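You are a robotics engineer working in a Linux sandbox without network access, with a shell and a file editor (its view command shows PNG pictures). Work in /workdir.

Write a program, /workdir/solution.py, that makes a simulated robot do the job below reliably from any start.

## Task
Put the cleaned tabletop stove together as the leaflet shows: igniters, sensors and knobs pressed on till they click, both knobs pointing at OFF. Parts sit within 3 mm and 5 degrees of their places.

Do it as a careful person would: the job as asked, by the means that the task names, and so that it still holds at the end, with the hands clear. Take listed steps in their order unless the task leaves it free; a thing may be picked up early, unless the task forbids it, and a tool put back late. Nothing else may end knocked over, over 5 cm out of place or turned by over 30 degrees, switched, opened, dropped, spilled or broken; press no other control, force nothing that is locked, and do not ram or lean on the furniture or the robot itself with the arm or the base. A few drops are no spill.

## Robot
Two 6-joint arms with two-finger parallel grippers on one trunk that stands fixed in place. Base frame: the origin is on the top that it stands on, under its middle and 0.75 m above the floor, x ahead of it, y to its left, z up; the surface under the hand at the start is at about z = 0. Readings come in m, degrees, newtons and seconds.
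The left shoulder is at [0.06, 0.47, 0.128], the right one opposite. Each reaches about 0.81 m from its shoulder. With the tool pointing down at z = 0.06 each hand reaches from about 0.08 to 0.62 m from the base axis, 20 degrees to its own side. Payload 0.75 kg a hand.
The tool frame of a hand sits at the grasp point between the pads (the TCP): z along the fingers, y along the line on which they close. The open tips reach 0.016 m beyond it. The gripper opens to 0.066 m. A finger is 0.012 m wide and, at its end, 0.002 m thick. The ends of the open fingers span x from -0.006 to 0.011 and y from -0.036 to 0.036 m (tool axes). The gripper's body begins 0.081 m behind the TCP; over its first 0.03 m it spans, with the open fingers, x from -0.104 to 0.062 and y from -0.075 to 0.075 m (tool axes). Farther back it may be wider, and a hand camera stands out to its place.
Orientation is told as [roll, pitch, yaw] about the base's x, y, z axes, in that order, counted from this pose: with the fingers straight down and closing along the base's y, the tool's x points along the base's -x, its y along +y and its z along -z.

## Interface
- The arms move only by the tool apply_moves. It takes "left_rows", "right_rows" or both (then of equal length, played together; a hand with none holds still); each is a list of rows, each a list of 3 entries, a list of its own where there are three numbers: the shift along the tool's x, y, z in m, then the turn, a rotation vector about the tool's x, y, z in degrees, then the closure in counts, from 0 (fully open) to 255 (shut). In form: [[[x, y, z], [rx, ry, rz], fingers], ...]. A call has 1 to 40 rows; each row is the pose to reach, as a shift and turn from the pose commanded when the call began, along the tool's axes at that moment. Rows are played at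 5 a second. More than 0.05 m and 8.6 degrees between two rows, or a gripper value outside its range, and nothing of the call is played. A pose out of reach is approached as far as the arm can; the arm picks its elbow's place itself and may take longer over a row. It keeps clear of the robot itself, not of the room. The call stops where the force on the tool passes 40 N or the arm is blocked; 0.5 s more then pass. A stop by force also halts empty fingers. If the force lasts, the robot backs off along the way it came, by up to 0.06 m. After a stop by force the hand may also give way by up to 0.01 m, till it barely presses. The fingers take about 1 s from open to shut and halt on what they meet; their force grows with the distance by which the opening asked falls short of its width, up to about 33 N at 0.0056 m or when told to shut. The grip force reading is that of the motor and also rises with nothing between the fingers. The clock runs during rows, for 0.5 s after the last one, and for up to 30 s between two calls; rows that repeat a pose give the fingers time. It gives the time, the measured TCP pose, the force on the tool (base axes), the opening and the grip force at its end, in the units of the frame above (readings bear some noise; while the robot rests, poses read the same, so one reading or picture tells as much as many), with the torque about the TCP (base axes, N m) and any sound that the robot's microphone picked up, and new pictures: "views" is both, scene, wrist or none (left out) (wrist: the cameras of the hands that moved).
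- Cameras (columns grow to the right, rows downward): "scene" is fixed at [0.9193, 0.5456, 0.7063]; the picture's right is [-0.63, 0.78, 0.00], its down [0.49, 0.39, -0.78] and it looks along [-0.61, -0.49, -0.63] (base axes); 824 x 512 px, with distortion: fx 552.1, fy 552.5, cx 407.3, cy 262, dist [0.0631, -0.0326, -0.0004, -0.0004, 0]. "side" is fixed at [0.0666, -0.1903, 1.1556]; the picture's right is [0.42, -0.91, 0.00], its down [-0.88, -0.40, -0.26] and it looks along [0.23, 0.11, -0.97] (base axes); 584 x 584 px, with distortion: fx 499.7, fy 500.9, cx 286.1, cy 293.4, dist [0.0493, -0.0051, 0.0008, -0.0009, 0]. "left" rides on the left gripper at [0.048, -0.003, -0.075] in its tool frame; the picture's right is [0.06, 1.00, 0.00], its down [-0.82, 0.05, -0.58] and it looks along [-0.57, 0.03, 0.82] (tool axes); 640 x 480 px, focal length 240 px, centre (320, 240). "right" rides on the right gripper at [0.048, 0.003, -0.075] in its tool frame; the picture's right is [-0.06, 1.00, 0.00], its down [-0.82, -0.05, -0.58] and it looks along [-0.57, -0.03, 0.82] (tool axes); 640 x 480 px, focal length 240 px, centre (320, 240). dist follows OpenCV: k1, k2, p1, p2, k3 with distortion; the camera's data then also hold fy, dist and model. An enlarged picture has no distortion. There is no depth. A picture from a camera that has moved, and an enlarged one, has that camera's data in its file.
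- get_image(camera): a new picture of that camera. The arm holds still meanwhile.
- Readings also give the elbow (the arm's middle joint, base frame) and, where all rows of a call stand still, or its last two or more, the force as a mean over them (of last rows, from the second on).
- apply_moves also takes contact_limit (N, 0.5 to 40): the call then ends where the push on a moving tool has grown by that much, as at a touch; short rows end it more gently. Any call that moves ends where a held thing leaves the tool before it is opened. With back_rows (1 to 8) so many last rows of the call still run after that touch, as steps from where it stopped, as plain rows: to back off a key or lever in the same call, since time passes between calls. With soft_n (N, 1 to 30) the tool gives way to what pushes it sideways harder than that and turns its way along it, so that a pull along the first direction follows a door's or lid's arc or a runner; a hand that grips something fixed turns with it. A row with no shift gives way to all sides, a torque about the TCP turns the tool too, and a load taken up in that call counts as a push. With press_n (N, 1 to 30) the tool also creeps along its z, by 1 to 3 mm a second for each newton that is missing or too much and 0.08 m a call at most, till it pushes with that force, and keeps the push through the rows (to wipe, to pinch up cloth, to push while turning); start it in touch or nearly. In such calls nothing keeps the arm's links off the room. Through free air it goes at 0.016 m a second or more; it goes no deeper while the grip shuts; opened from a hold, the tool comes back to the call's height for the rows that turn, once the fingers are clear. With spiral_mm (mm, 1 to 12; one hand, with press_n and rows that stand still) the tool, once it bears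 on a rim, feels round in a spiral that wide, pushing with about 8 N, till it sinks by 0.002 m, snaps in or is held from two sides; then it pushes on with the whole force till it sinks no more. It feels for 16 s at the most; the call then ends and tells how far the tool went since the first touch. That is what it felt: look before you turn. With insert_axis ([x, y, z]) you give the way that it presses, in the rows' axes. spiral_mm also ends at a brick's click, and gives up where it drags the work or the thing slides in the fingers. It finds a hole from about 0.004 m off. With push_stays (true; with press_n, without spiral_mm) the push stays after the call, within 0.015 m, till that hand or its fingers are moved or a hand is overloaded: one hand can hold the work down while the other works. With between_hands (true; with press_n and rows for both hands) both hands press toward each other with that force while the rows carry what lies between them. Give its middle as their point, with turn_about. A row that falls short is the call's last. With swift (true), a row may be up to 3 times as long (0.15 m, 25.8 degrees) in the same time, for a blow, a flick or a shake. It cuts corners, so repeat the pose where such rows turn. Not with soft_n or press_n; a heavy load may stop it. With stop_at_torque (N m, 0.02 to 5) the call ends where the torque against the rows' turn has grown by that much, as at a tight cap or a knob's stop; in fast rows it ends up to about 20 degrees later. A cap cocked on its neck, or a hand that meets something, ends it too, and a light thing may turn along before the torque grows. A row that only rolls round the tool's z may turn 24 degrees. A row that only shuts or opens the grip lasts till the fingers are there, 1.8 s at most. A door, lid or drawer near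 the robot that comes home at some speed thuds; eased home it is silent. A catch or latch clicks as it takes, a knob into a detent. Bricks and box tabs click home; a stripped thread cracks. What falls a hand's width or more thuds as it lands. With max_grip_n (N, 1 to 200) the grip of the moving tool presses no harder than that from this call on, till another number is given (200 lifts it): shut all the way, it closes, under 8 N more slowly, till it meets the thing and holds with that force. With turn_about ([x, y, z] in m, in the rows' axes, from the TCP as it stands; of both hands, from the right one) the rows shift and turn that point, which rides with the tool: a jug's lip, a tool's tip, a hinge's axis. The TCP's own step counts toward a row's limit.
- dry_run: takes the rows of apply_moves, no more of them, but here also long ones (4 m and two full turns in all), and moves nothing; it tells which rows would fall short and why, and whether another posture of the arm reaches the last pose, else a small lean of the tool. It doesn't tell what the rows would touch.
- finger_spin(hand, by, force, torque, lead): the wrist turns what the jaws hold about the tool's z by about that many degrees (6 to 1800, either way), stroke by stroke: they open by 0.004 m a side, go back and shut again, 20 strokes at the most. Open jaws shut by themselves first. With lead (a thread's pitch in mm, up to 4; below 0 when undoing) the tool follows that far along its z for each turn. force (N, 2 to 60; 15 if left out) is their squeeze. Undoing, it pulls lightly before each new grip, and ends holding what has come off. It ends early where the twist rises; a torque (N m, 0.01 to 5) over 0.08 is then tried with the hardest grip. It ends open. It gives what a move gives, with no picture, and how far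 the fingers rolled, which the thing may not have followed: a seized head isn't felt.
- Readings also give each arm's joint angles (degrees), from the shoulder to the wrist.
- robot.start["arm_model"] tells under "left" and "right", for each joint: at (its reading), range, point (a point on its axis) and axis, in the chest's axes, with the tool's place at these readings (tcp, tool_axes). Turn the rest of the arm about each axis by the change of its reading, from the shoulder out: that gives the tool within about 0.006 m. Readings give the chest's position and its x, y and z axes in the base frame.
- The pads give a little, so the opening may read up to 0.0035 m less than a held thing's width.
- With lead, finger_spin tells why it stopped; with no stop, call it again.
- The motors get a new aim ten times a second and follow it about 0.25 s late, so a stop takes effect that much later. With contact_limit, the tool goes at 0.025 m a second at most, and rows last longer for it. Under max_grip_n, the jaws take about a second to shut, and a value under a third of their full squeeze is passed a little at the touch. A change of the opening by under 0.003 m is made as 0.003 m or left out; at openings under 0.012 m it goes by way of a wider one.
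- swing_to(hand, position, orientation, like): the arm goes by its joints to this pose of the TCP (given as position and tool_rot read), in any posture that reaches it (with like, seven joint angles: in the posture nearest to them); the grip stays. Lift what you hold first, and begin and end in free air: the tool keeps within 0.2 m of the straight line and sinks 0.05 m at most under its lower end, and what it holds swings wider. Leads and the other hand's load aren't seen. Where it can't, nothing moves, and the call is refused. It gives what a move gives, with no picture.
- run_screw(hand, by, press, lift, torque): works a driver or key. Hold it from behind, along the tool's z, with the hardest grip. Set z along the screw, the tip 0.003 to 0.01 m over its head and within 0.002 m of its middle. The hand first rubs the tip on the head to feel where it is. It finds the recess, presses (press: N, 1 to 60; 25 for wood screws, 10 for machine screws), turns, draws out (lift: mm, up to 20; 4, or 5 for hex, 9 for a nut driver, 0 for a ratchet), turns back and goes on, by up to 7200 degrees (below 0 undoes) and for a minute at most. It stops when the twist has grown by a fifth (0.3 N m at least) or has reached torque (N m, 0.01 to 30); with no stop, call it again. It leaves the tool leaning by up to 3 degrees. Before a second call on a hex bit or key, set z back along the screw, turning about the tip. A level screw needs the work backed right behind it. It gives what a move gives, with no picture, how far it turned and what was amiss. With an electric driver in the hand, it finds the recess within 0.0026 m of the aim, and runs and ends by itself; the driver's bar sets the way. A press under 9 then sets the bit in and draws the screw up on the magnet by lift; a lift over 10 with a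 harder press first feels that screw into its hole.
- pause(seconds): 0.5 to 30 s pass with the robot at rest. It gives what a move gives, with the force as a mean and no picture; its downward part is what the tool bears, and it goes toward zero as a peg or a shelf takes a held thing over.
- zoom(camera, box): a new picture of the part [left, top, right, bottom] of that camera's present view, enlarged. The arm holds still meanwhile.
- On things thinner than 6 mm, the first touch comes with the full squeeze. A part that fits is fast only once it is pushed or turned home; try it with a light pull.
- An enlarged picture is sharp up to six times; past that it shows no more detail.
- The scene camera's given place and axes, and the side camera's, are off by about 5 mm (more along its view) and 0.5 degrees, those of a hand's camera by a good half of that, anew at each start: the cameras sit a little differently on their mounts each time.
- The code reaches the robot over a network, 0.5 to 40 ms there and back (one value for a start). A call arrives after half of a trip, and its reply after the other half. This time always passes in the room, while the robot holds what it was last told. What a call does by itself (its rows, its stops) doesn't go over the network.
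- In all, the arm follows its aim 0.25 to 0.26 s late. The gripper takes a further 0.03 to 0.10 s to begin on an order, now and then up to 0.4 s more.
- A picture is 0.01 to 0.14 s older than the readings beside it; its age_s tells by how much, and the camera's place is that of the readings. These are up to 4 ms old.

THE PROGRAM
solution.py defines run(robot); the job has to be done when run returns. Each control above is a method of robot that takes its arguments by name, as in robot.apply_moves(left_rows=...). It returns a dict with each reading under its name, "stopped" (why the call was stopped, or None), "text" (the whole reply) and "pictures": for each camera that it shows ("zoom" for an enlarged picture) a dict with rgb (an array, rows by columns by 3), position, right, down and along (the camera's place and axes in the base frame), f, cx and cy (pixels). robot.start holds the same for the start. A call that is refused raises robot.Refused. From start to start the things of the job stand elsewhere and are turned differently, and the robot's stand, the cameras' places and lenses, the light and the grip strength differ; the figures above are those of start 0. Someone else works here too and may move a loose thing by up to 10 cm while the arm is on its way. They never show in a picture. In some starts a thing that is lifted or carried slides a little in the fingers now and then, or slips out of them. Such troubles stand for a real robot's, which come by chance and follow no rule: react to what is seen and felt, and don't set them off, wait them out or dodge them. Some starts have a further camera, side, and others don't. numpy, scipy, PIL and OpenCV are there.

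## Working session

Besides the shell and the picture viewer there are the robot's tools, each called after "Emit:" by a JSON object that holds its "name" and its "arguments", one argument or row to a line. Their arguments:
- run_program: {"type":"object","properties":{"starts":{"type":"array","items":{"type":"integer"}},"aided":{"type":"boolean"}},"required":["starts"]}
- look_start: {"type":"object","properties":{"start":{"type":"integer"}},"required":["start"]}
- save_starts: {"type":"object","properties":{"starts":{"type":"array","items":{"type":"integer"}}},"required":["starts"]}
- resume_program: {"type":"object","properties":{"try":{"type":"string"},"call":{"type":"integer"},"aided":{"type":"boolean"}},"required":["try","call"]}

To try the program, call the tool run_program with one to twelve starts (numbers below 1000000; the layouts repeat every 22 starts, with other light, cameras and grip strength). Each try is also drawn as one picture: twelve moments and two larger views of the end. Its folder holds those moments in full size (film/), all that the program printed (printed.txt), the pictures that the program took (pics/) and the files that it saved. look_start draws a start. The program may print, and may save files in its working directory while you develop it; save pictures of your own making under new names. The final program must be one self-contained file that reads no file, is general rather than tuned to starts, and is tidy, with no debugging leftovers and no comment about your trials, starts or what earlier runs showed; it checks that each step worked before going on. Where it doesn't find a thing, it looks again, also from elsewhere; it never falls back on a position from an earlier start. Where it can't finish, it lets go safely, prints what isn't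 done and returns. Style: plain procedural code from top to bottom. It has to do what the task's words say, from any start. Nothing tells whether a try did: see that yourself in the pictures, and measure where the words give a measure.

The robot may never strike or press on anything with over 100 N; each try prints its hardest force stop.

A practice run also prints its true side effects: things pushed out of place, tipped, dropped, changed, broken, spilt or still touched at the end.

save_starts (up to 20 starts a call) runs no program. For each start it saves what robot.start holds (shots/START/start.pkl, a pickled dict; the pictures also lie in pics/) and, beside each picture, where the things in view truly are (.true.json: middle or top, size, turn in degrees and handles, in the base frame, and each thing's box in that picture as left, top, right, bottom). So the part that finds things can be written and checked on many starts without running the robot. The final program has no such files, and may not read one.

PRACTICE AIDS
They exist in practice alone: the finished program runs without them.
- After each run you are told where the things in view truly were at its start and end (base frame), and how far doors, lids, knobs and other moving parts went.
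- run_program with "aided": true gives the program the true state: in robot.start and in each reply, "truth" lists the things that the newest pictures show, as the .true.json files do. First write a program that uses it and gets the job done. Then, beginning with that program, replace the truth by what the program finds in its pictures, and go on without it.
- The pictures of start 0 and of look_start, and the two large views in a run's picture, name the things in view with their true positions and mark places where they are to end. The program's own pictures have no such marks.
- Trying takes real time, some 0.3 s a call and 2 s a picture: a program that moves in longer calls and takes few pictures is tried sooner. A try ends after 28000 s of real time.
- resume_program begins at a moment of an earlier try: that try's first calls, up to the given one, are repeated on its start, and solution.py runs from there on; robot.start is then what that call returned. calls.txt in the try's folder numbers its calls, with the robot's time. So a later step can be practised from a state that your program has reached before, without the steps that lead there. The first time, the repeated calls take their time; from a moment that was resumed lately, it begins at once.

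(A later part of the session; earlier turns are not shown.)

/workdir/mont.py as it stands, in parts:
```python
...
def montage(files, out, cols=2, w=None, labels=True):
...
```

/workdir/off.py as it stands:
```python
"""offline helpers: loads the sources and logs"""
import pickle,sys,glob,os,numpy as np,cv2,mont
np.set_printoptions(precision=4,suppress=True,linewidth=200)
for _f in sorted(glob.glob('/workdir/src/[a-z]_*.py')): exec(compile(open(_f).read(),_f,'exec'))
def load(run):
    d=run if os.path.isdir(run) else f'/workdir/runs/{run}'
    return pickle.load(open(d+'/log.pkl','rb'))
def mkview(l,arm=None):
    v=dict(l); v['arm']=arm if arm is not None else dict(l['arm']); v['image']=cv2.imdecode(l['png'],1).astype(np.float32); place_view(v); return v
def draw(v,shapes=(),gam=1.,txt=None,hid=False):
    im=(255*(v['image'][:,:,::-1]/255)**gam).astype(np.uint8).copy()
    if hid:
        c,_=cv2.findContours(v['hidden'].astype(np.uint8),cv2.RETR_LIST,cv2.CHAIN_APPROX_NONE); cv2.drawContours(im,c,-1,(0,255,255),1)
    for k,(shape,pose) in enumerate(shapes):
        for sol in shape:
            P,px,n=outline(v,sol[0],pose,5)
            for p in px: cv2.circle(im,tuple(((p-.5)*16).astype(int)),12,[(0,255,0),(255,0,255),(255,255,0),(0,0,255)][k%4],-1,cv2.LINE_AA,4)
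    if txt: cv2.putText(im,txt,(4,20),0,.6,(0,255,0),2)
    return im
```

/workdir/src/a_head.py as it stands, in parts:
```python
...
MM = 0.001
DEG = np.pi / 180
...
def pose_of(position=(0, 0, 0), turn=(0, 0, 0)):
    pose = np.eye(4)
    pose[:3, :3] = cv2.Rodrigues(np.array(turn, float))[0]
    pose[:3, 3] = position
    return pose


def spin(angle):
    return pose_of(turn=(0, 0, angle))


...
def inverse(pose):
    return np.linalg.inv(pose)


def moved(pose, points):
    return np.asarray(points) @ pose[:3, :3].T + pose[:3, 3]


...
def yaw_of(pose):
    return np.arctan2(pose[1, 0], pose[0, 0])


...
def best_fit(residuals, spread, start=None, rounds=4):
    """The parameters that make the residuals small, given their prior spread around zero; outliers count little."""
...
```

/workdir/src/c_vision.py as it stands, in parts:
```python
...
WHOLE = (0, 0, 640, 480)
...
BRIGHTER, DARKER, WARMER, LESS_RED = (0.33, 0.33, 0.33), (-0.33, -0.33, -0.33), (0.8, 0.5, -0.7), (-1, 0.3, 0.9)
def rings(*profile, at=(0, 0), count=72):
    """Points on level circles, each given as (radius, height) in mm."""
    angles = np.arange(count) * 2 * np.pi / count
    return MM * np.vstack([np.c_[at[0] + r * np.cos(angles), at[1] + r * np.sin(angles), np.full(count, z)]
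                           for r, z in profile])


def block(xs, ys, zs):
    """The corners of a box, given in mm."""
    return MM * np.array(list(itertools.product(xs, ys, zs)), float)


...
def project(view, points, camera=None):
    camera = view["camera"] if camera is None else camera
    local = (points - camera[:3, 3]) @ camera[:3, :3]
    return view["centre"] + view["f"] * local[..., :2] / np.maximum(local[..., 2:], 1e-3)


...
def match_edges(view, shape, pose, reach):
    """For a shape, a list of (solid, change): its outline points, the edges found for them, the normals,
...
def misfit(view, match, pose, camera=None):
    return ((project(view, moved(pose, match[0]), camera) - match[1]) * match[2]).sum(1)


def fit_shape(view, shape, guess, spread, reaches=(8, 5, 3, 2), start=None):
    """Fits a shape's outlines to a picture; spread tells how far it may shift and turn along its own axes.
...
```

Emit:
{"name": "run_program", "arguments": {
  "starts": [0,17,11],
  "aided": true
}}

```text
start 0: the program ran to its end; ended at 238 s after 128 calls; force stops 0; side effects: none; picture: runs/014_start0/film.png
truly, at the start (base frame, m): drip ring middle [0.502, 0.245, 0.008], turned -85.0 degrees; large burner base middle [0.244, 0.388, 0.014], turned -118.0 degrees; large flame ring middle [0.341, 0.398, 0.008], turned -87.0 degrees; large burner cap middle [0.323, 0.48, 0.007], turned -78.0 degrees; pan support middle [0.268, 0.241, 0.034], turned -89.0 degrees; knob bezel middle [0.122, 0.071, 0.004], turned -58.0 degrees; drip ring middle [0.527, -0.347, 0.008], turned -93.0 degrees; small burner base middle [0.277, -0.49, 0.014], turned -106.0 degrees; small flame ring middle [0.357, -0.485, 0.008], turned -74.0 degrees; small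 burner cap middle [0.443, -0.473, 0.007], turned -85.0 degrees; pan support middle [0.205, -0.351, 0.034], turned -95.0 degrees; knob bezel middle [0.325, -0.337, 0.004], turned -101.0 degrees; igniter middle [0.183, -0.075, 0.017], turned -176.0 degrees; flame sensor middle [0.186, 0.012, 0.017], turned -143.0 degrees; stove knob middle [0.213, 0.071, 0.013], turned -121.0 degrees; igniter middle [0.246, -0.048, 0.017], turned -175.0 degrees
truly, at the end (base frame, m): drip ring middle [0.502, 0.245, 0.008], turned -85.0 degrees; large burner base middle [0.244, 0.388, 0.014], turned -118.0 degrees; large flame ring middle [0.341, 0.398, 0.008], turned -87.0 degrees; large burner cap middle [0.323, 0.48, 0.007], turned -78.0 degrees; pan support middle [0.268, 0.241, 0.034], turned -89.0 degrees; knob bezel middle [0.122, 0.071, 0.004], turned -58.0 degrees; drip ring middle [0.527, -0.347, 0.008], turned -93.0 degrees; small burner base middle [0.277, -0.49, 0.014], turned -106.0 degrees; small flame ring middle [0.357, -0.485, 0.008], turned -74.0 degrees; small burner cap middle [0.443, -0.473, 0.007], turned -85.0 degrees; pan support middle [0.205, -0.351, 0.034], turned -95.0 degrees; knob bezel middle [0.325, -0.337, 0.004], turned -101.0 degrees; igniter middle [0.183, -0.075, 0.017], turned -176.0 degrees; flame sensor middle [0.186, 0.012, 0.017], turned -143.0 degrees; stove knob middle [0.213, 0.071, 0.013], turned -121.0 degrees; igniter middle [0.246, -0.048, 0.017], turned -175.0 degrees
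[ 0.4293 -0.0593  0.0573] -0.25898586122711803 [array([ 0.2104,  0.1984, -0.4531, -1.7264, -0.8737,  2.2913]), array([ 0.0945,  0.3587, -0.3117, -1.8546,  1.279 ,  2.6181])]
knob bezel no place to look from
knob bezel no place to look from
flame sensor no place to look from
stove knob no place to look from
igniter no place to look from
igniter no place to look from

start 17: the program ran to its end; ended at 207 s after 107 calls; force stops 0; side effects: none; picture: runs/014_start17/film.png
truly, at the start (base frame, m): drip ring middle [0.409, 0.251, 0.008], turned -88.0 degrees; large burner base middle [0.105, 0.248, 0.014], turned -125.0 degrees; large flame ring middle [0.277, 0.37, 0.008], turned -94.0 degrees; large burner cap middle [0.242, 0.475, 0.007], turned -94.0 degrees; pan support middle [0.245, 0.233, 0.034], turned -90.0 degrees; knob bezel middle [0.121, 0.145, 0.004], turned -94.0 degrees; drip ring middle [0.46, -0.345, 0.008], turned -90.0 degrees; small burner base middle [0.265, -0.505, 0.014], turned -101.0 degrees; small flame ring middle [0.368, -0.469, 0.008], turned -97.0 degrees; small burner cap middle [0.482, -0.462, 0.007], turned -105.0 degrees; pan support middle [0.225, -0.356, 0.034], turned -83.0 degrees; knob bezel middle [0.074, -0.142, 0.004], turned -119.0 degrees; igniter middle [0.189, -0.002, 0.017], turned -163.0 degrees; flame sensor middle [0.126, -0.004, 0.017], turned -147.0 degrees; stove knob middle [0.188, 0.055, 0.013], turned -115.0 degrees; igniter middle [0.187, -0.045, 0.017], turned 174.0 degrees
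truly, at the end (base frame, m): drip ring middle [0.409, 0.251, 0.008], turned -88.0 degrees; large burner base middle [0.105, 0.248, 0.014], turned -125.0 degrees; large flame ring middle [0.277, 0.37, 0.008], turned -94.0 degrees; large burner cap middle [0.242, 0.475, 0.007], turned -94.0 degrees; pan support middle [0.245, 0.233, 0.034], turned -90.0 degrees; knob bezel middle [0.121, 0.145, 0.004], turned -94.0 degrees; drip ring middle [0.46, -0.345, 0.008], turned -90.0 degrees; small burner base middle [0.265, -0.505, 0.014], turned -101.0 degrees; small flame ring middle [0.368, -0.469, 0.008], turned -97.0 degrees; small burner cap middle [0.482, -0.462, 0.007], turned -105.0 degrees; pan support middle [0.225, -0.356, 0.034], turned -83.0 degrees; knob bezel middle [0.074, -0.142, 0.004], turned -119.0 degrees; igniter middle [0.189, -0.002, 0.017], turned -163.0 degrees; flame sensor middle [0.126, -0.004, 0.017], turned -147.0 degrees; stove knob middle [0.188, 0.055, 0.013], turned -115.0 degrees; igniter middle [0.187, -0.045, 0.017], turned 174.0 degrees
[ 0.3761 -0.0577  0.0575] -0.7607404304462574 [array([-1.1088,  0.0368, -0.1341,  1.3684, -0.9206, -1.9129]), array([-1.737 , -0.0292, -0.0657,  2.7804,  2.275 , -1.7513])]
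large burner base no place to look from
large burner base no place to look from
pan support no place to look from
knob bezel no place to look from
knob bezel no place to look from
igniter no place to look from
flame sensor no place to look from
flame sensor no place to look from
stove knob no place to look from
knob bezel no place to look from
knob bezel no place to look from

start 11: the program ran to its end; ended at 221 s after 119 calls; force stops 0; side effects: none; picture: runs/014_start11/film.png
truly, at the start (base frame, m): drip ring middle [0.455, 0.241, 0.008], turned -85.0 degrees; large burner base middle [0.257, 0.412, 0.014], turned -99.0 degrees; large flame ring middle [0.354, 0.375, 0.008], turned -88.0 degrees; large burner cap middle [0.344, 0.46, 0.007], turned -110.0 degrees; pan support middle [0.273, 0.243, 0.034], turned -86.0 degrees; knob bezel middle [0.203, 0.106, 0.004], turned -59.0 degrees; drip ring middle [0.462, -0.325, 0.008], turned -91.0 degrees; small burner base middle [0.13, -0.338, 0.014], turned -100.0 degrees; small flame ring middle [0.331, -0.474, 0.008], turned -66.0 degrees; small burner cap middle [0.46, -0.476, 0.007], turned -94.0 degrees; pan support middle [0.301, -0.351, 0.034], turned -91.0 degrees; knob bezel middle [0.229, -0.19, 0.004], turned -81.0 degrees; igniter middle [0.25, -0.048, 0.017], turned 165.0 degrees; flame sensor middle [0.171, -0.036, 0.017], turned 154.0 degrees; stove knob middle [0.212, 0.022, 0.013], turned -129.0 degrees; igniter middle [0.218, -0.039, 0.017], turned 171.0 degrees
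truly, at the end (base frame, m): drip ring middle [0.455, 0.241, 0.008], turned -85.0 degrees; large burner base middle [0.257, 0.412, 0.014], turned -99.0 degrees; large flame ring middle [0.354, 0.375, 0.008], turned -88.0 degrees; large burner cap middle [0.344, 0.46, 0.007], turned -110.0 degrees; pan support middle [0.273, 0.243, 0.034], turned -86.0 degrees; knob bezel middle [0.203, 0.106, 0.004], turned -59.0 degrees; drip ring middle [0.462, -0.325, 0.008], turned -91.0 degrees; small burner base middle [0.13, -0.338, 0.014], turned -100.0 degrees; small flame ring middle [0.331, -0.474, 0.008], turned -66.0 degrees; small burner cap middle [0.46, -0.476, 0.007], turned -94.0 degrees; pan support middle [0.301, -0.351, 0.034], turned -91.0 degrees; knob bezel middle [0.229, -0.19, 0.004], turned -81.0 degrees; igniter middle [0.25, -0.048, 0.017], turned 165.0 degrees; flame sensor middle [0.171, -0.036, 0.017], turned 154.0 degrees; stove knob middle [0.212, 0.022, 0.013], turned -129.0 degrees; igniter middle [0.218, -0.039, 0.017], turned 171.0 degrees
[ 0.4302 -0.0513  0.0581] 0.3652398571610146 [array([ 1.1465,  0.4255, -0.4717, -1.0644,  1.6648, -0.1282]), array([ 0.3254, -0.2008, -0.0965,  0.351 , -0.8856,  0.6978])]
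knob bezel no place to look from
igniter no place to look from
flame sensor no place to look from
flame sensor no place to look from
stove knob no place to look from
small burner base no place to look from
knob bezel no place to look from
```

```bash
cd /workdir && cat > tmp/v4.py <<'E'
import sys,re; sys.path.insert(0,'/workdir')
from off import *
pat=sys.argv[1]; zoom=int(sys.argv[2]); cols=int(sys.argv[3]); w=int(sys.argv[4]); ims=[]
for r in sys.argv[5:]:
    L=load(r)
    ims+=[draw(mkview(l),txt='%s %d'%(r[4:],i)) for i,l in enumerate(L['views']) if re.search(pat,l['tag']) and (zoom==2 or (l['box']!=WHOLE)==zoom)]
mont.montage(ims,'tmp/a.png',cols,w)
E
python3 tmp/v4.py survey 0 4 480 014_start0 014_start17; cp tmp/a.png tmp/b.png;  python3 tmp/v4.py '.' 1 7 280 014_start0 014_start11
```

```text
(no output)
```

View /workdir/tmp/b.png

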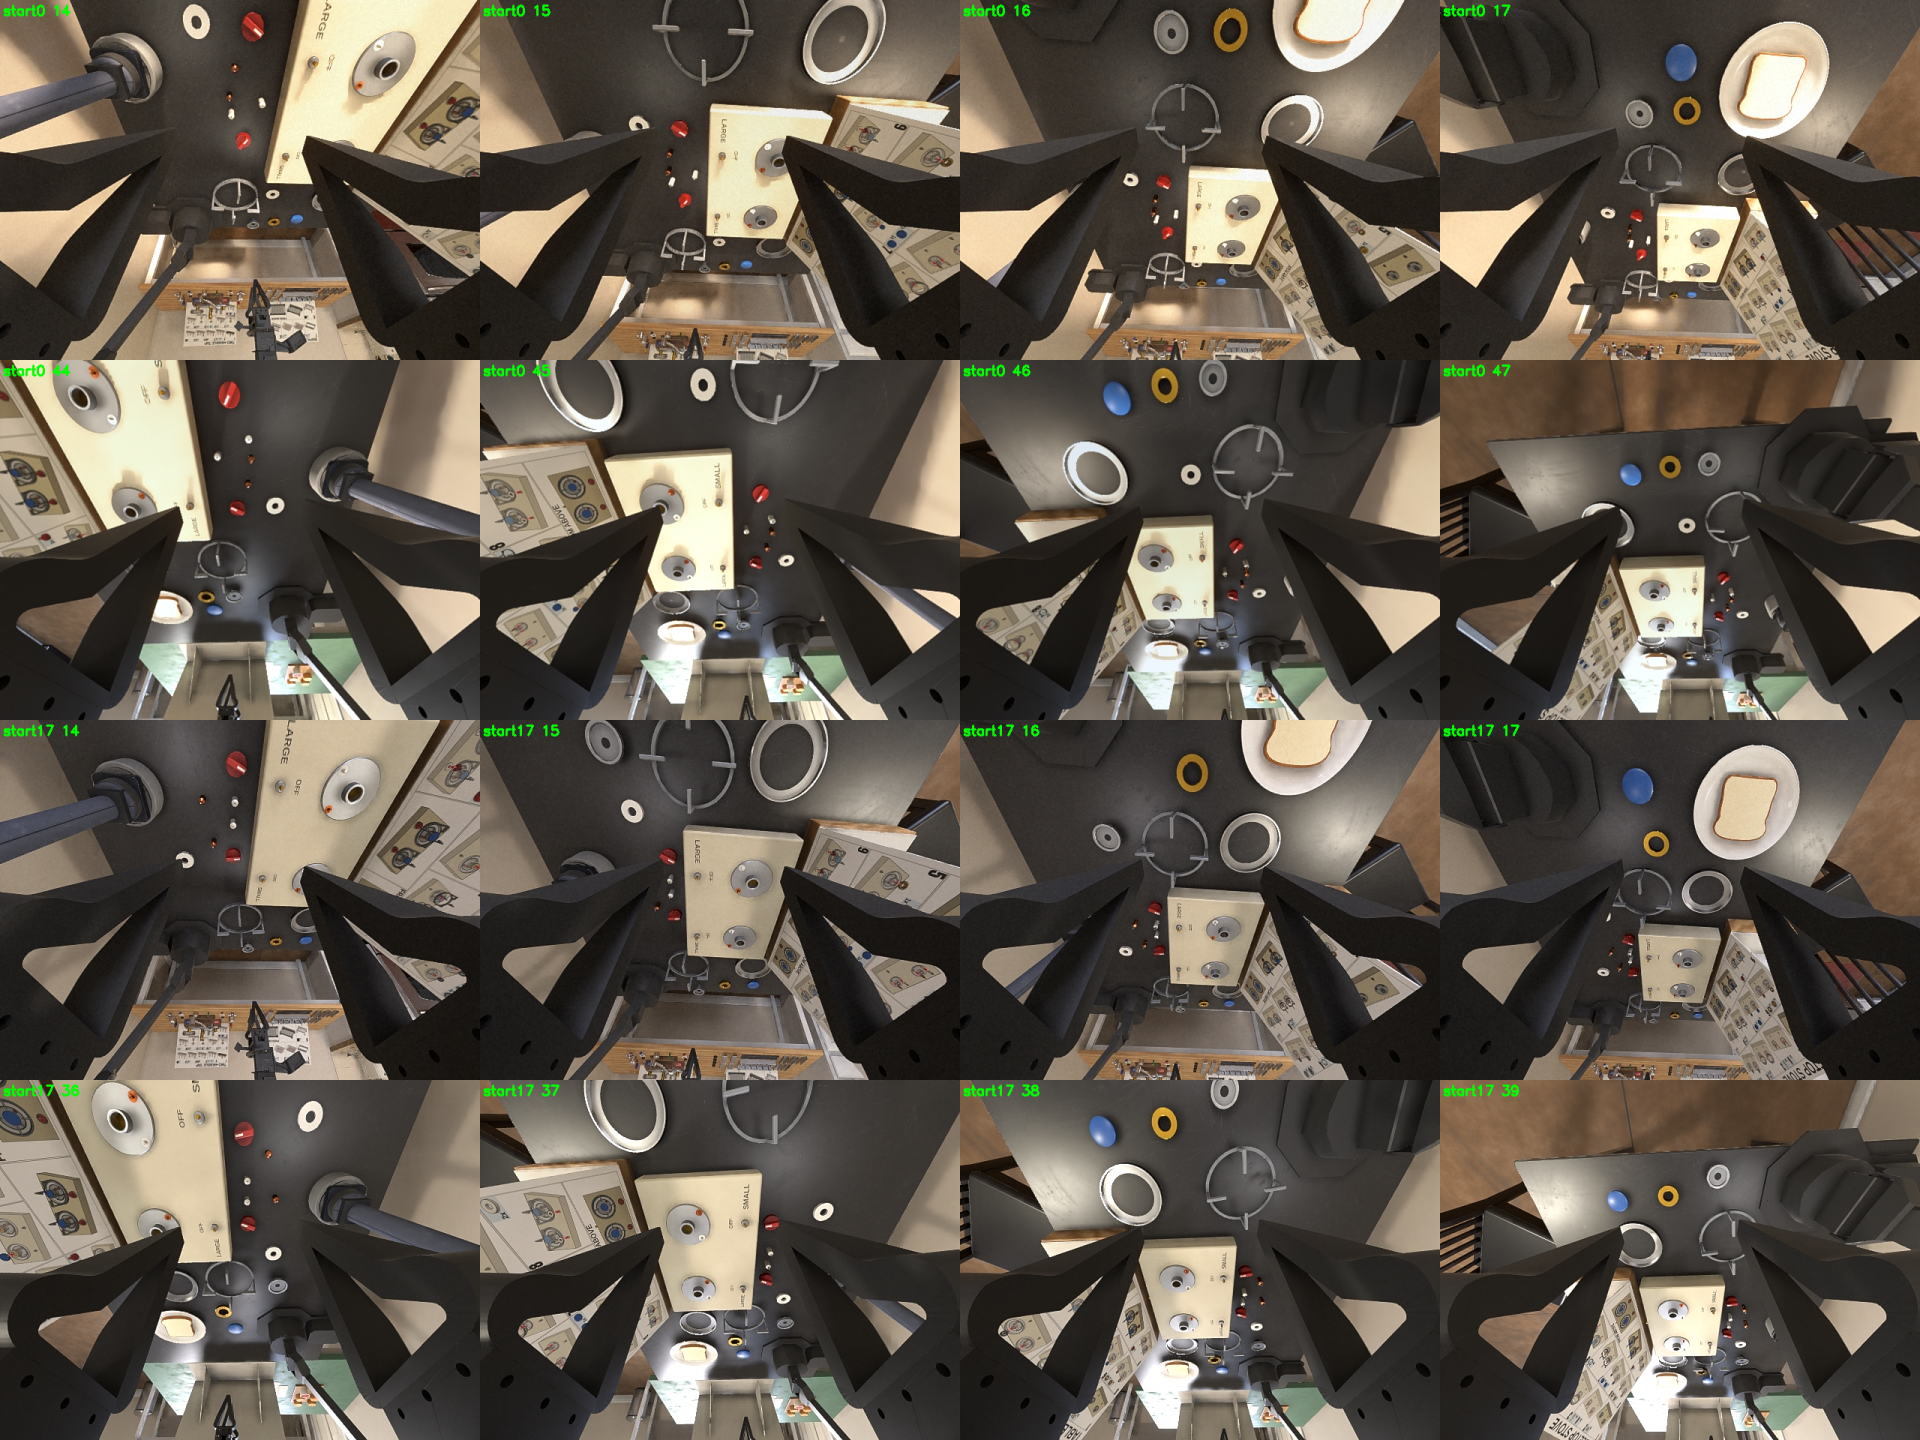

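View /workdir/tmp/a.png

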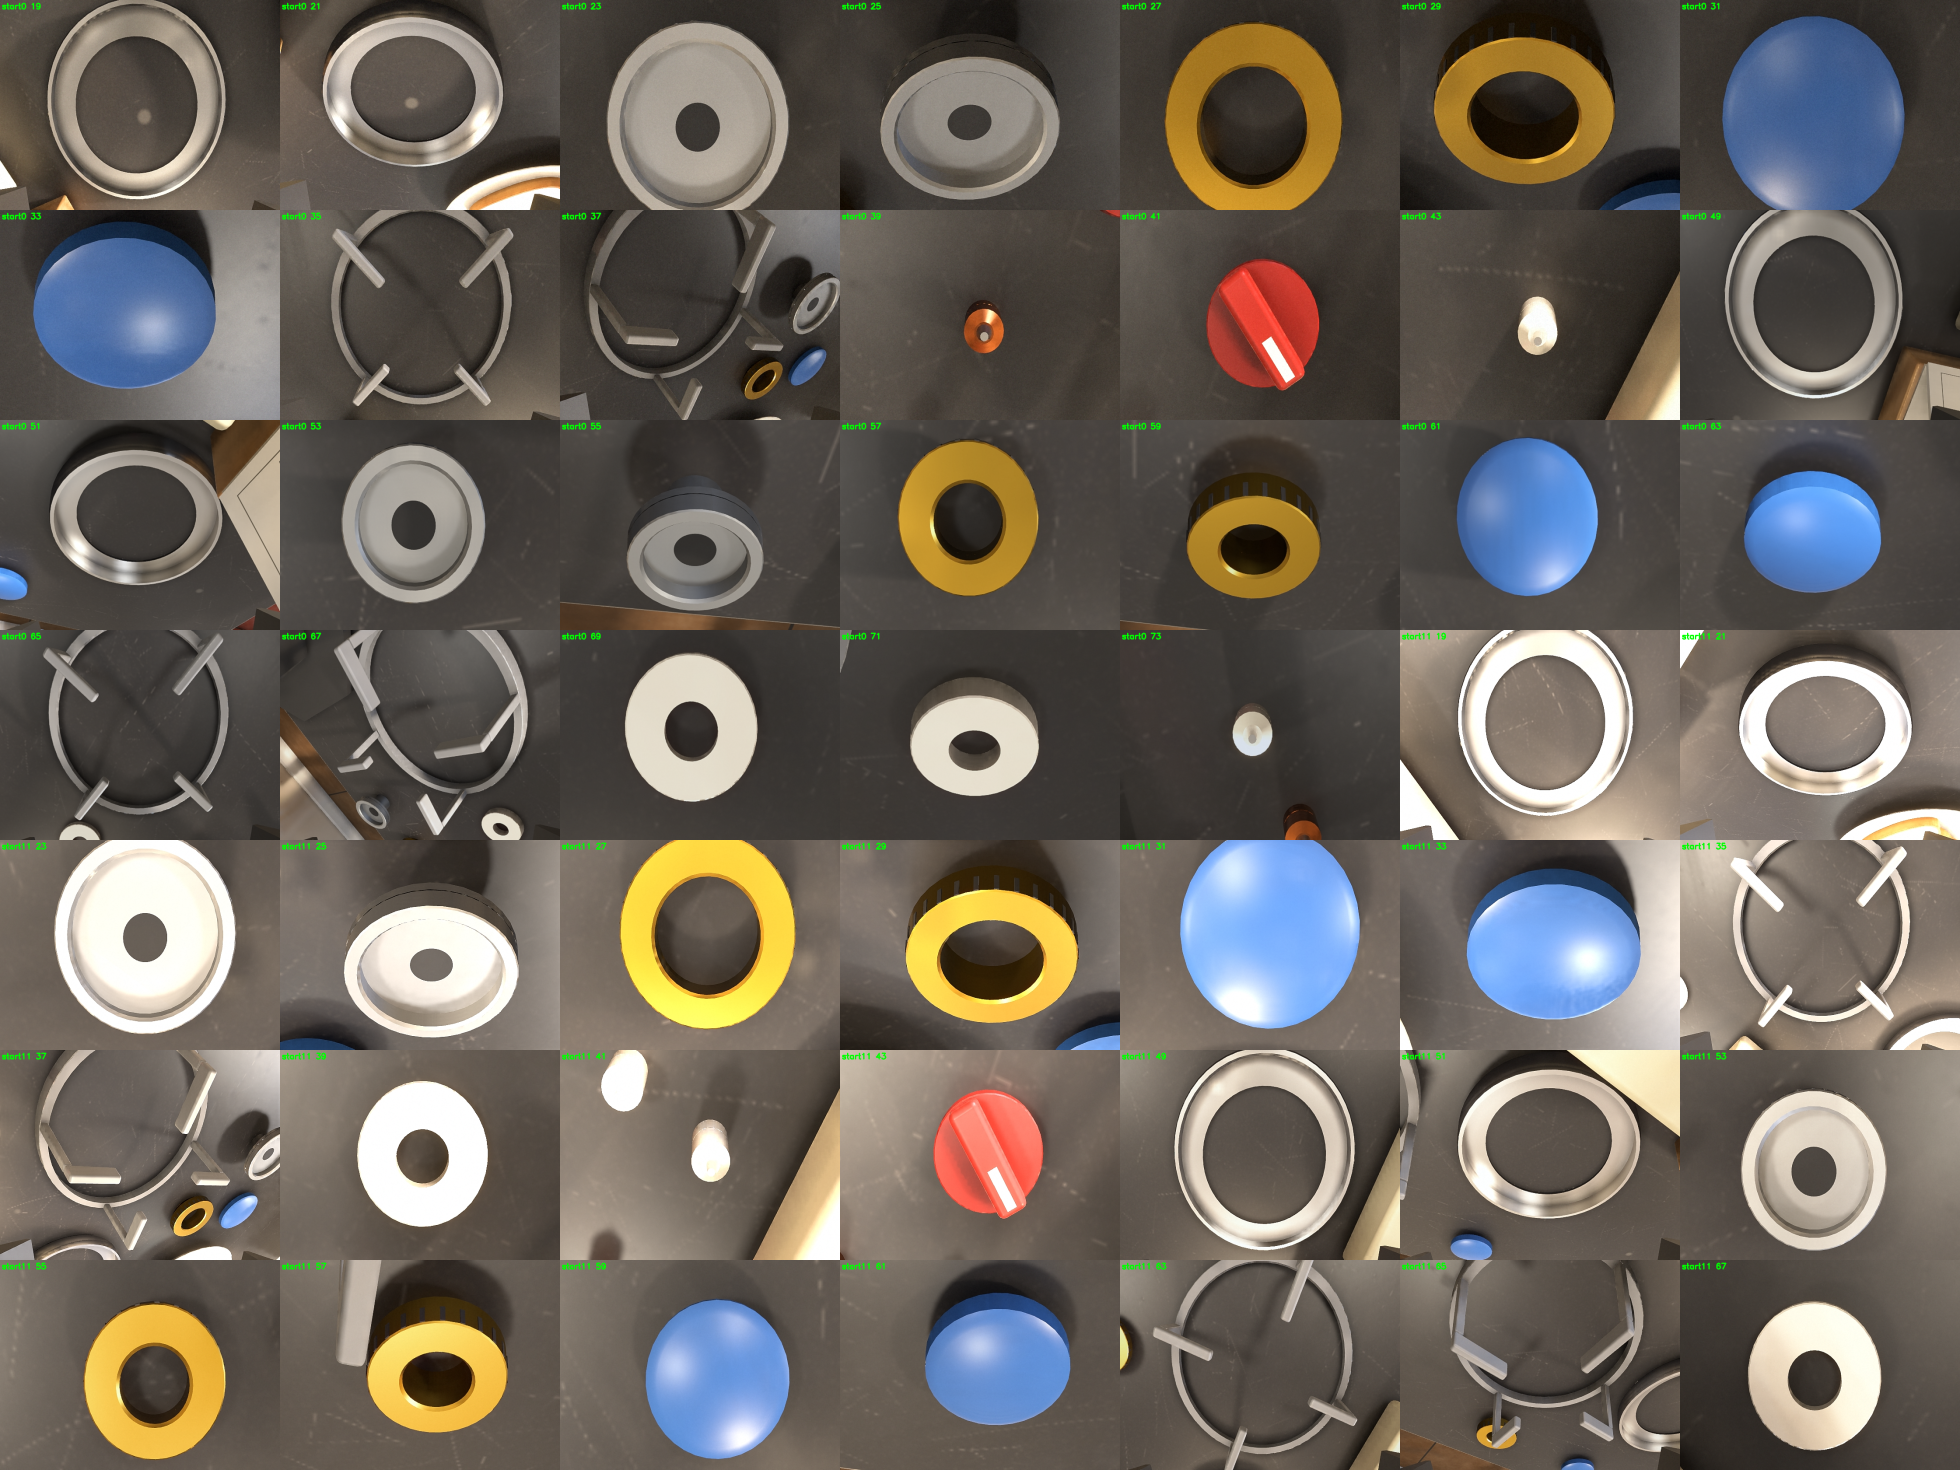

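```bash
cd /workdir && cat > tmp/shp.py <<'E'
import sys,re; sys.path.insert(0,'/workdir')
from off import *
RUNS=['014_start0','014_start17','014_start11']
def partviews(name,zoom=True):
    out=[]
    for r in RUNS:
        L=load(r)
        for i,l in enumerate(L['views']):
            if l['tag']==name and (l['box']!=WHOLE)==zoom:
                v=mkview(l); T=[p for p in L['truth0'] if p['name']==name]
                p=min(T,key=lambda p:np.linalg.norm(project(v,np.array(p['centre']))-([320,240] if zoom else [320,110])))
                v['guess']=pose_of((*p['centre'][:2],0),(0,0,p['yaw']*DEG)); v['run']=r; v['i']=i
                out.append(v)
    return out
def fitpar(name,build,p0,spread,show=True):
    V=partviews(name); p=np.array(p0,float); X=np.zeros((len(V),3))
    for reach in (14,8,5,3,3):
        sh=build(p)
        for k,v in enumerate(V):
            if reach==14:
                q,sc=fit_shape(v,sh,v['guess'],[.004,.004,1e-5,1e-5,1e-5,.03],(30,20,12)); d=inverse(v['guess'])@q; X[k]=d[0,3],d[1,3],yaw_of(d)
        # edges once per round, then parameters by re-outlining
        E=[]
        for k,v in enumerate(V):
            pose=v['guess']@pose_of((X[k,0],X[k,1],0),(0,0,X[k,2]))
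            for j,s in enumerate(sh):
                m=match_edges(v,[s],pose,reach)
                if len(m[0])>3:
                    # barycentric: follow nearest vertices' motion
                    near=np.linalg.norm(m[0][:,None]-s[0][None],axis=2); w=1/(near+1e-5)**4; w/=w.sum(1,keepdims=True)
                    E.append((k,j,m,w,s[0]))
        def res(x):
            s2=build(p+x[:len(p)]); Y=X+x[len(p):].reshape(-1,3)
            return np.concatenate([misfit(V[k],(m[0]+w@(s2[j][0]-s0),m[1],m[2]),V[k]['guess']@pose_of((Y[k,0],Y[k,1],0),(0,0,Y[k,2]))) for k,j,m,w,s0 in E])/(reach/4)
        x=best_fit(res,np.r_[spread,[.003,.003,.02]*len(V)],None,2); r=res(x)*reach/4
        p=p+x[:len(p)]; X+=x[len(p):].reshape(-1,3)
    print(name,p.round(2),'med %.2f'%np.median(abs(r)))
    ims=[]
    for k,v in enumerate(V):
        pose=v['guess']@pose_of((X[k,0],X[k,1],0),(0,0,X[k,2]))
        print('   ',v['run'],v['i'],v['arm']['name'],((pose-v['guess'])[:2,3]/MM).round(1),'%.1f'%(X[k,2]/DEG),[ '%.2f'%((abs(misfit(v,m,pose))<1).sum()/max(m[3],1)) for m in [match_edges(v,[s],pose,3) for s in build(p)]])
        ims.append(draw(v,[(build(p),pose)],.8))
    return ims
if __name__=='__main__':
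    ims=[]
    ims+=fitpar('drip ring',lambda p:[(rings((p[0],15)),DARKER),(rings((p[1],p[2])),BRIGHTER)],[66,46,2],[1,2,2])[:2]
    ims+=fitpar('large burner base',lambda p:[(rings((p[0],28)),DARKER),(rings((p[1],28)),BRIGHTER),(rings((p[2],p[3])),BRIGHTER)],[27.8,23.5,6.5,21],[1,1,1,3])[:2]
    ims+=fitpar('small burner base',lambda p:[(rings((p[0],28)),DARKER),(rings((p[1],28)),BRIGHTER),(rings((p[2],p[3])),BRIGHTER)],[21.8,17.5,6.5,21],[1,1,1,3])[:2]
    ims+=fitpar('large flame ring',lambda p:[(rings((p[0],16)),DARKER),(rings((p[1],16)),BRIGHTER)],[28,17.5],[1,1])[:2]
    ims+=fitpar('small flame ring',lambda p:[(rings((p[0],16)),DARKER),(rings((p[1],16)),BRIGHTER)],[22,11.5],[1,1])[:2]
    ims+=fitpar('large burner cap',lambda p:[(rings((p[0],p[1]),(p[0],p[2]),(p[0]*.7,13)),(1,0,-1))],[28.5,5,11],[1,.01,1])[:2]
    ims+=fitpar('small burner cap',lambda p:[(rings((p[0],p[1]),(p[0],p[2]),(p[0]*.7,13)),(1,0,-1))],[22.5,5,11],[1,.01,1])[:2]
    ims+=fitpar('knob bezel',lambda p:[(rings((p[0],8)),DARKER),(rings((p[1],8)),BRIGHTER)],[21,8.5],[1,1])[:2]
    mont.montage(ims,'tmp/a.png',4,480)
E
time python3 tmp/shp.py
```

```text
drip ring [65.07 46.69  2.95] med 0.35
    014_start0 19 left [ 3.5 -4.4] 0.3 ['1.00', '1.00']
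    014_start0 21 left [ 2.8 -4.7] -3.1 ['1.00', '1.00']
    014_start0 49 right [-1.1 -5.1] 0.6 ['0.87', '0.84']
    014_start0 51 right [-1.4 -3.7] -1.4 ['0.67', '0.66']
    014_start17 19 left [ 1.9 -3.6] -0.6 ['0.99', '1.00']
    014_start17 21 left [ 1.9 -3.1] -0.2 ['1.00', '1.00']
    014_start17 41 right [-6.9 -4.2] -0.3 ['0.99', '1.00']
    014_start17 43 right [-7.5 -3.5] 0.6 ['1.00', '1.00']
    014_start11 19 left [-1.3  4.9] -1.2 ['0.99', '1.00']
    014_start11 21 left [-1.5  4. ] 0.4 ['1.00', '1.00']
    014_start11 49 right [4.1 4.3] -0.6 ['0.51', '0.71']
    014_start11 51 right [4.4 3.4] -0.2 ['0.44', '0.53']
large burner base [27.78 24.07  7.   21.79] med 0.33
    014_start0 23 left [ 4.1 -2.6] -12.8 ['0.17', '0.08', '1.00']
    014_start0 25 left [ 2.7 -3.6] -0.4 ['0.92', '0.21', '0.35']
    014_start11 23 left [-3.   2.1] -3.5 ['0.76', '0.99', '1.00']
    014_start11 25 left [-3.2  1.8] -0.5 ['0.56', '0.67', '1.00']
small burner base [21.62 17.95  6.96 21.68] med 0.22
    014_start0 53 right [-1.7 -2.5] -0.1 ['0.84', '0.95', '1.00']
    014_start0 55 right [-1.5 -2. ] -0.3 ['0.63', '0.65', '1.00']
    014_start17 45 right [-3.6  0.2] -0.2 ['0.07', '0.03', '0.00']
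    014_start17 47 right [-4.7 -0.2] 0.3 ['0.14', '0.04', '0.03']
    014_start11 53 right [4.1 1.6] -0.2 ['0.72', '0.97', '1.00']
large flame ring [27.71 16.87] med 0.53
    014_start0 27 left [ 4.7 -3.4] -0.1 ['0.53', '0.98']
    014_start0 29 left [ 3.7 -4.5] 2.0 ['0.89', '0.16']
    014_start17 23 left [ 3.3 -1.2] -0.2 ['0.64', '0.99']
    014_start17 25 left [ 2.8 -1.2] 0.5 ['0.36', '0.70']
    014_start11 27 left [-2.8  2.7] -4.4 ['0.73', '0.94']
    014_start11 29 left [-3.5  1.2] -0.2 ['0.21', '0.84']
small flame ring [21.72 10.89] med 0.59
    014_start0 57 right [-2.7 -3.7] -0.1 ['0.67', '0.96']
    014_start0 59 right [-2.3 -2.4] -0.6 ['0.46', '0.28']
    014_start17 49 right [-8.7 -2.5] 2.9 ['0.59', '1.00']
    014_start17 51 right [0.  3.9] 0.6 ['0.07', '0.05']
    014_start11 55 right [4.6 3.6] -0.3 ['0.81', '0.74']
    014_start11 57 right [4.  3.3] 0.1 ['0.41', '0.69']
large burner cap [28.64  5.   11.05] med 0.38
    014_start0 31 left [ 5.3 -2.3] 1.3 ['0.96']
    014_start0 33 left [ 4.6 -1.8] -0.2 ['0.87']
    014_start17 27 left [ 5.  -1.9] -0.6 ['0.95']
    014_start17 29 left [ 4.5 -0.6] -1.0 ['0.99']
    014_start11 31 left [-3.3  3.2] 2.5 ['0.94']
    014_start11 33 left [-3.2  3.2] 0.4 ['0.85']
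small burner cap [22.62  5.   11.14] med 0.40
    014_start0 61 right [-2.2 -4.1] -0.2 ['0.84']
    014_start0 63 right [-2.  -3.9] -2.8 ['0.83']
    014_start17 53 right [-8.8 -4.8] -0.9 ['0.99']
    014_start17 55 right [-8.9 -5. ] -0.9 ['1.00']
    014_start11 59 right [5.2 4.4] 0.7 ['0.77']
    014_start11 61 right [4.4 2. ] -2.3 ['0.45']
knob bezel [21.02  8.53] med 0.31
    014_start0 69 right [-0.4 -3.8] -0.2 ['0.99', '1.00']
    014_start0 71 right [-0.5 -2.9] -0.5 ['0.99', '0.25']
    014_start11 39 left [0.6 0.4] -1.2 ['0.61', '0.87']
    014_start11 67 right [3.9 1.9] -2.3 ['0.95', '1.00']
real	0m3.254s
user	0m4.029s
sys	0m0.168s
```

View /workdir/tmp/a.png

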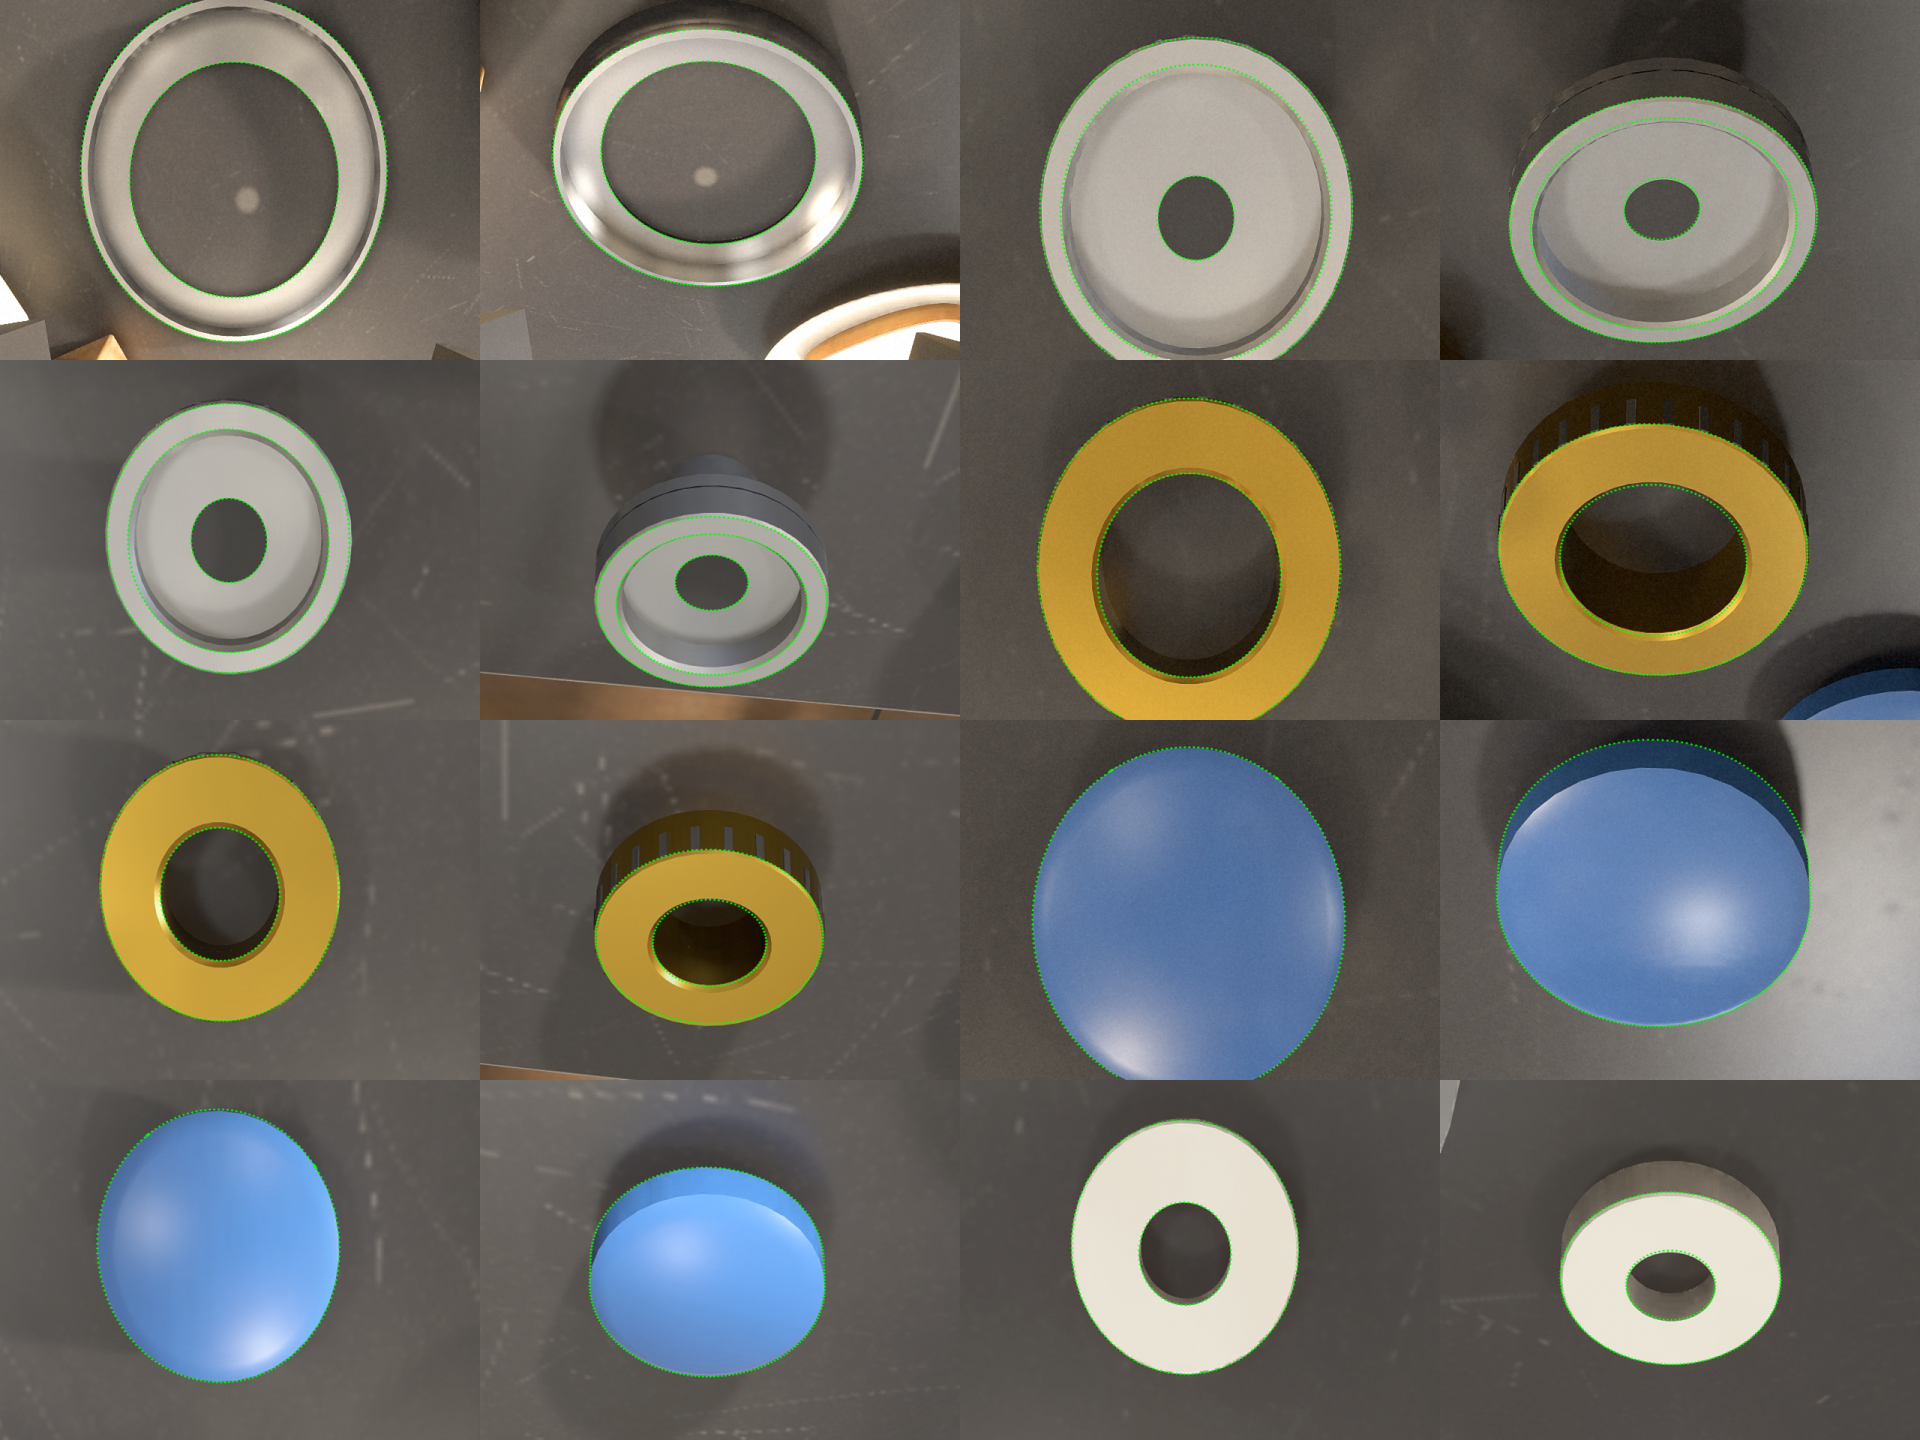

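```bash
cd /workdir && cat > tmp/shp2.py <<'E'
import sys; sys.path.insert(0,'/workdir/tmp')
from shp import *
def pan(p):
    sh=[(rings((p[0],p[2])),DARKER),(rings((p[1],p[2])),BRIGHTER)]
    return sh+[(moved(spin(k*np.pi/2),block((p[3],p[4]),(-p[5],p[5]),(67,))),DARKER) for k in range(4)]
def knob(p):
    return [(rings((p[0],0),(p[0],p[1])),LESS_RED),(block((p[2],p[3]),(-p[4],p[4]),(25,)),(0,-.5,-.5))]
def plug(p):
    return [(rings((6,0),(6,p[0]),(p[1],p[2]),count=36),None)]
ims=fitpar('pan support',pan,[73,67.5,8,36,72,2.8],[2,2,3,3,3,1])
ims=ims[:4]
V=partviews('stove knob')
for v in V: ims.append(draw(v,[(knob([18,8,4,16,1.7]),v['guess'])],.8))
for n in('igniter','flame sensor'):
    for v in partviews(n): ims.append(draw(v,[],.6))
mont.montage(ims,'tmp/a.png',3,640)
E
python3 tmp/shp2.py
```

```text
pan support [72.82 66.83 10.25 36.17 72.54  2.71] med 0.42
    014_start0 35 left [ 3.7 -2.6] 0.0 ['0.83', '0.89', '0.92', '0.48', '0.94', '0.56']
    014_start0 37 left [ 2.3 -2.9] 0.1 ['0.72', '0.65', '0.84', '0.52', '0.62', '0.43']
    014_start0 65 right [ 0.1 -2.3] -0.1 ['0.70', '0.64', '0.79', '0.55', '0.93', '0.46']
    014_start0 67 right [-0.2 -1. ] -0.3 ['0.76', '0.63', '0.94', '0.54', '0.87', '0.50']
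    014_start17 31 left [ 1.7 -1. ] -0.7 ['0.87', '0.88', '0.95', '0.76', '0.92', '0.90']
    014_start17 57 right [-6.9 -0.2] -0.2 ['0.89', '0.91', '0.92', '0.68', '1.00', '0.38']
    014_start17 59 right [-7.4  1.3] -0.4 ['0.81', '0.79', '0.59', '0.54', '0.54', '0.44']
    014_start11 35 left [-0.8  1.8] 0.5 ['0.66', '0.60', '0.93', '0.46', '0.89', '0.44']
    014_start11 37 left [-1.7  1. ] 0.5 ['0.74', '0.74', '0.39', '0.51', '0.55', '0.50']
    014_start11 63 right [3.7 2.7] 0.7 ['0.89', '0.92', '0.92', '0.62', '0.97', '0.88']
    014_start11 65 right [4.1 2. ] 0.7 ['0.44', '0.21', '0.91', '0.91', '0.47', '0.16']
```

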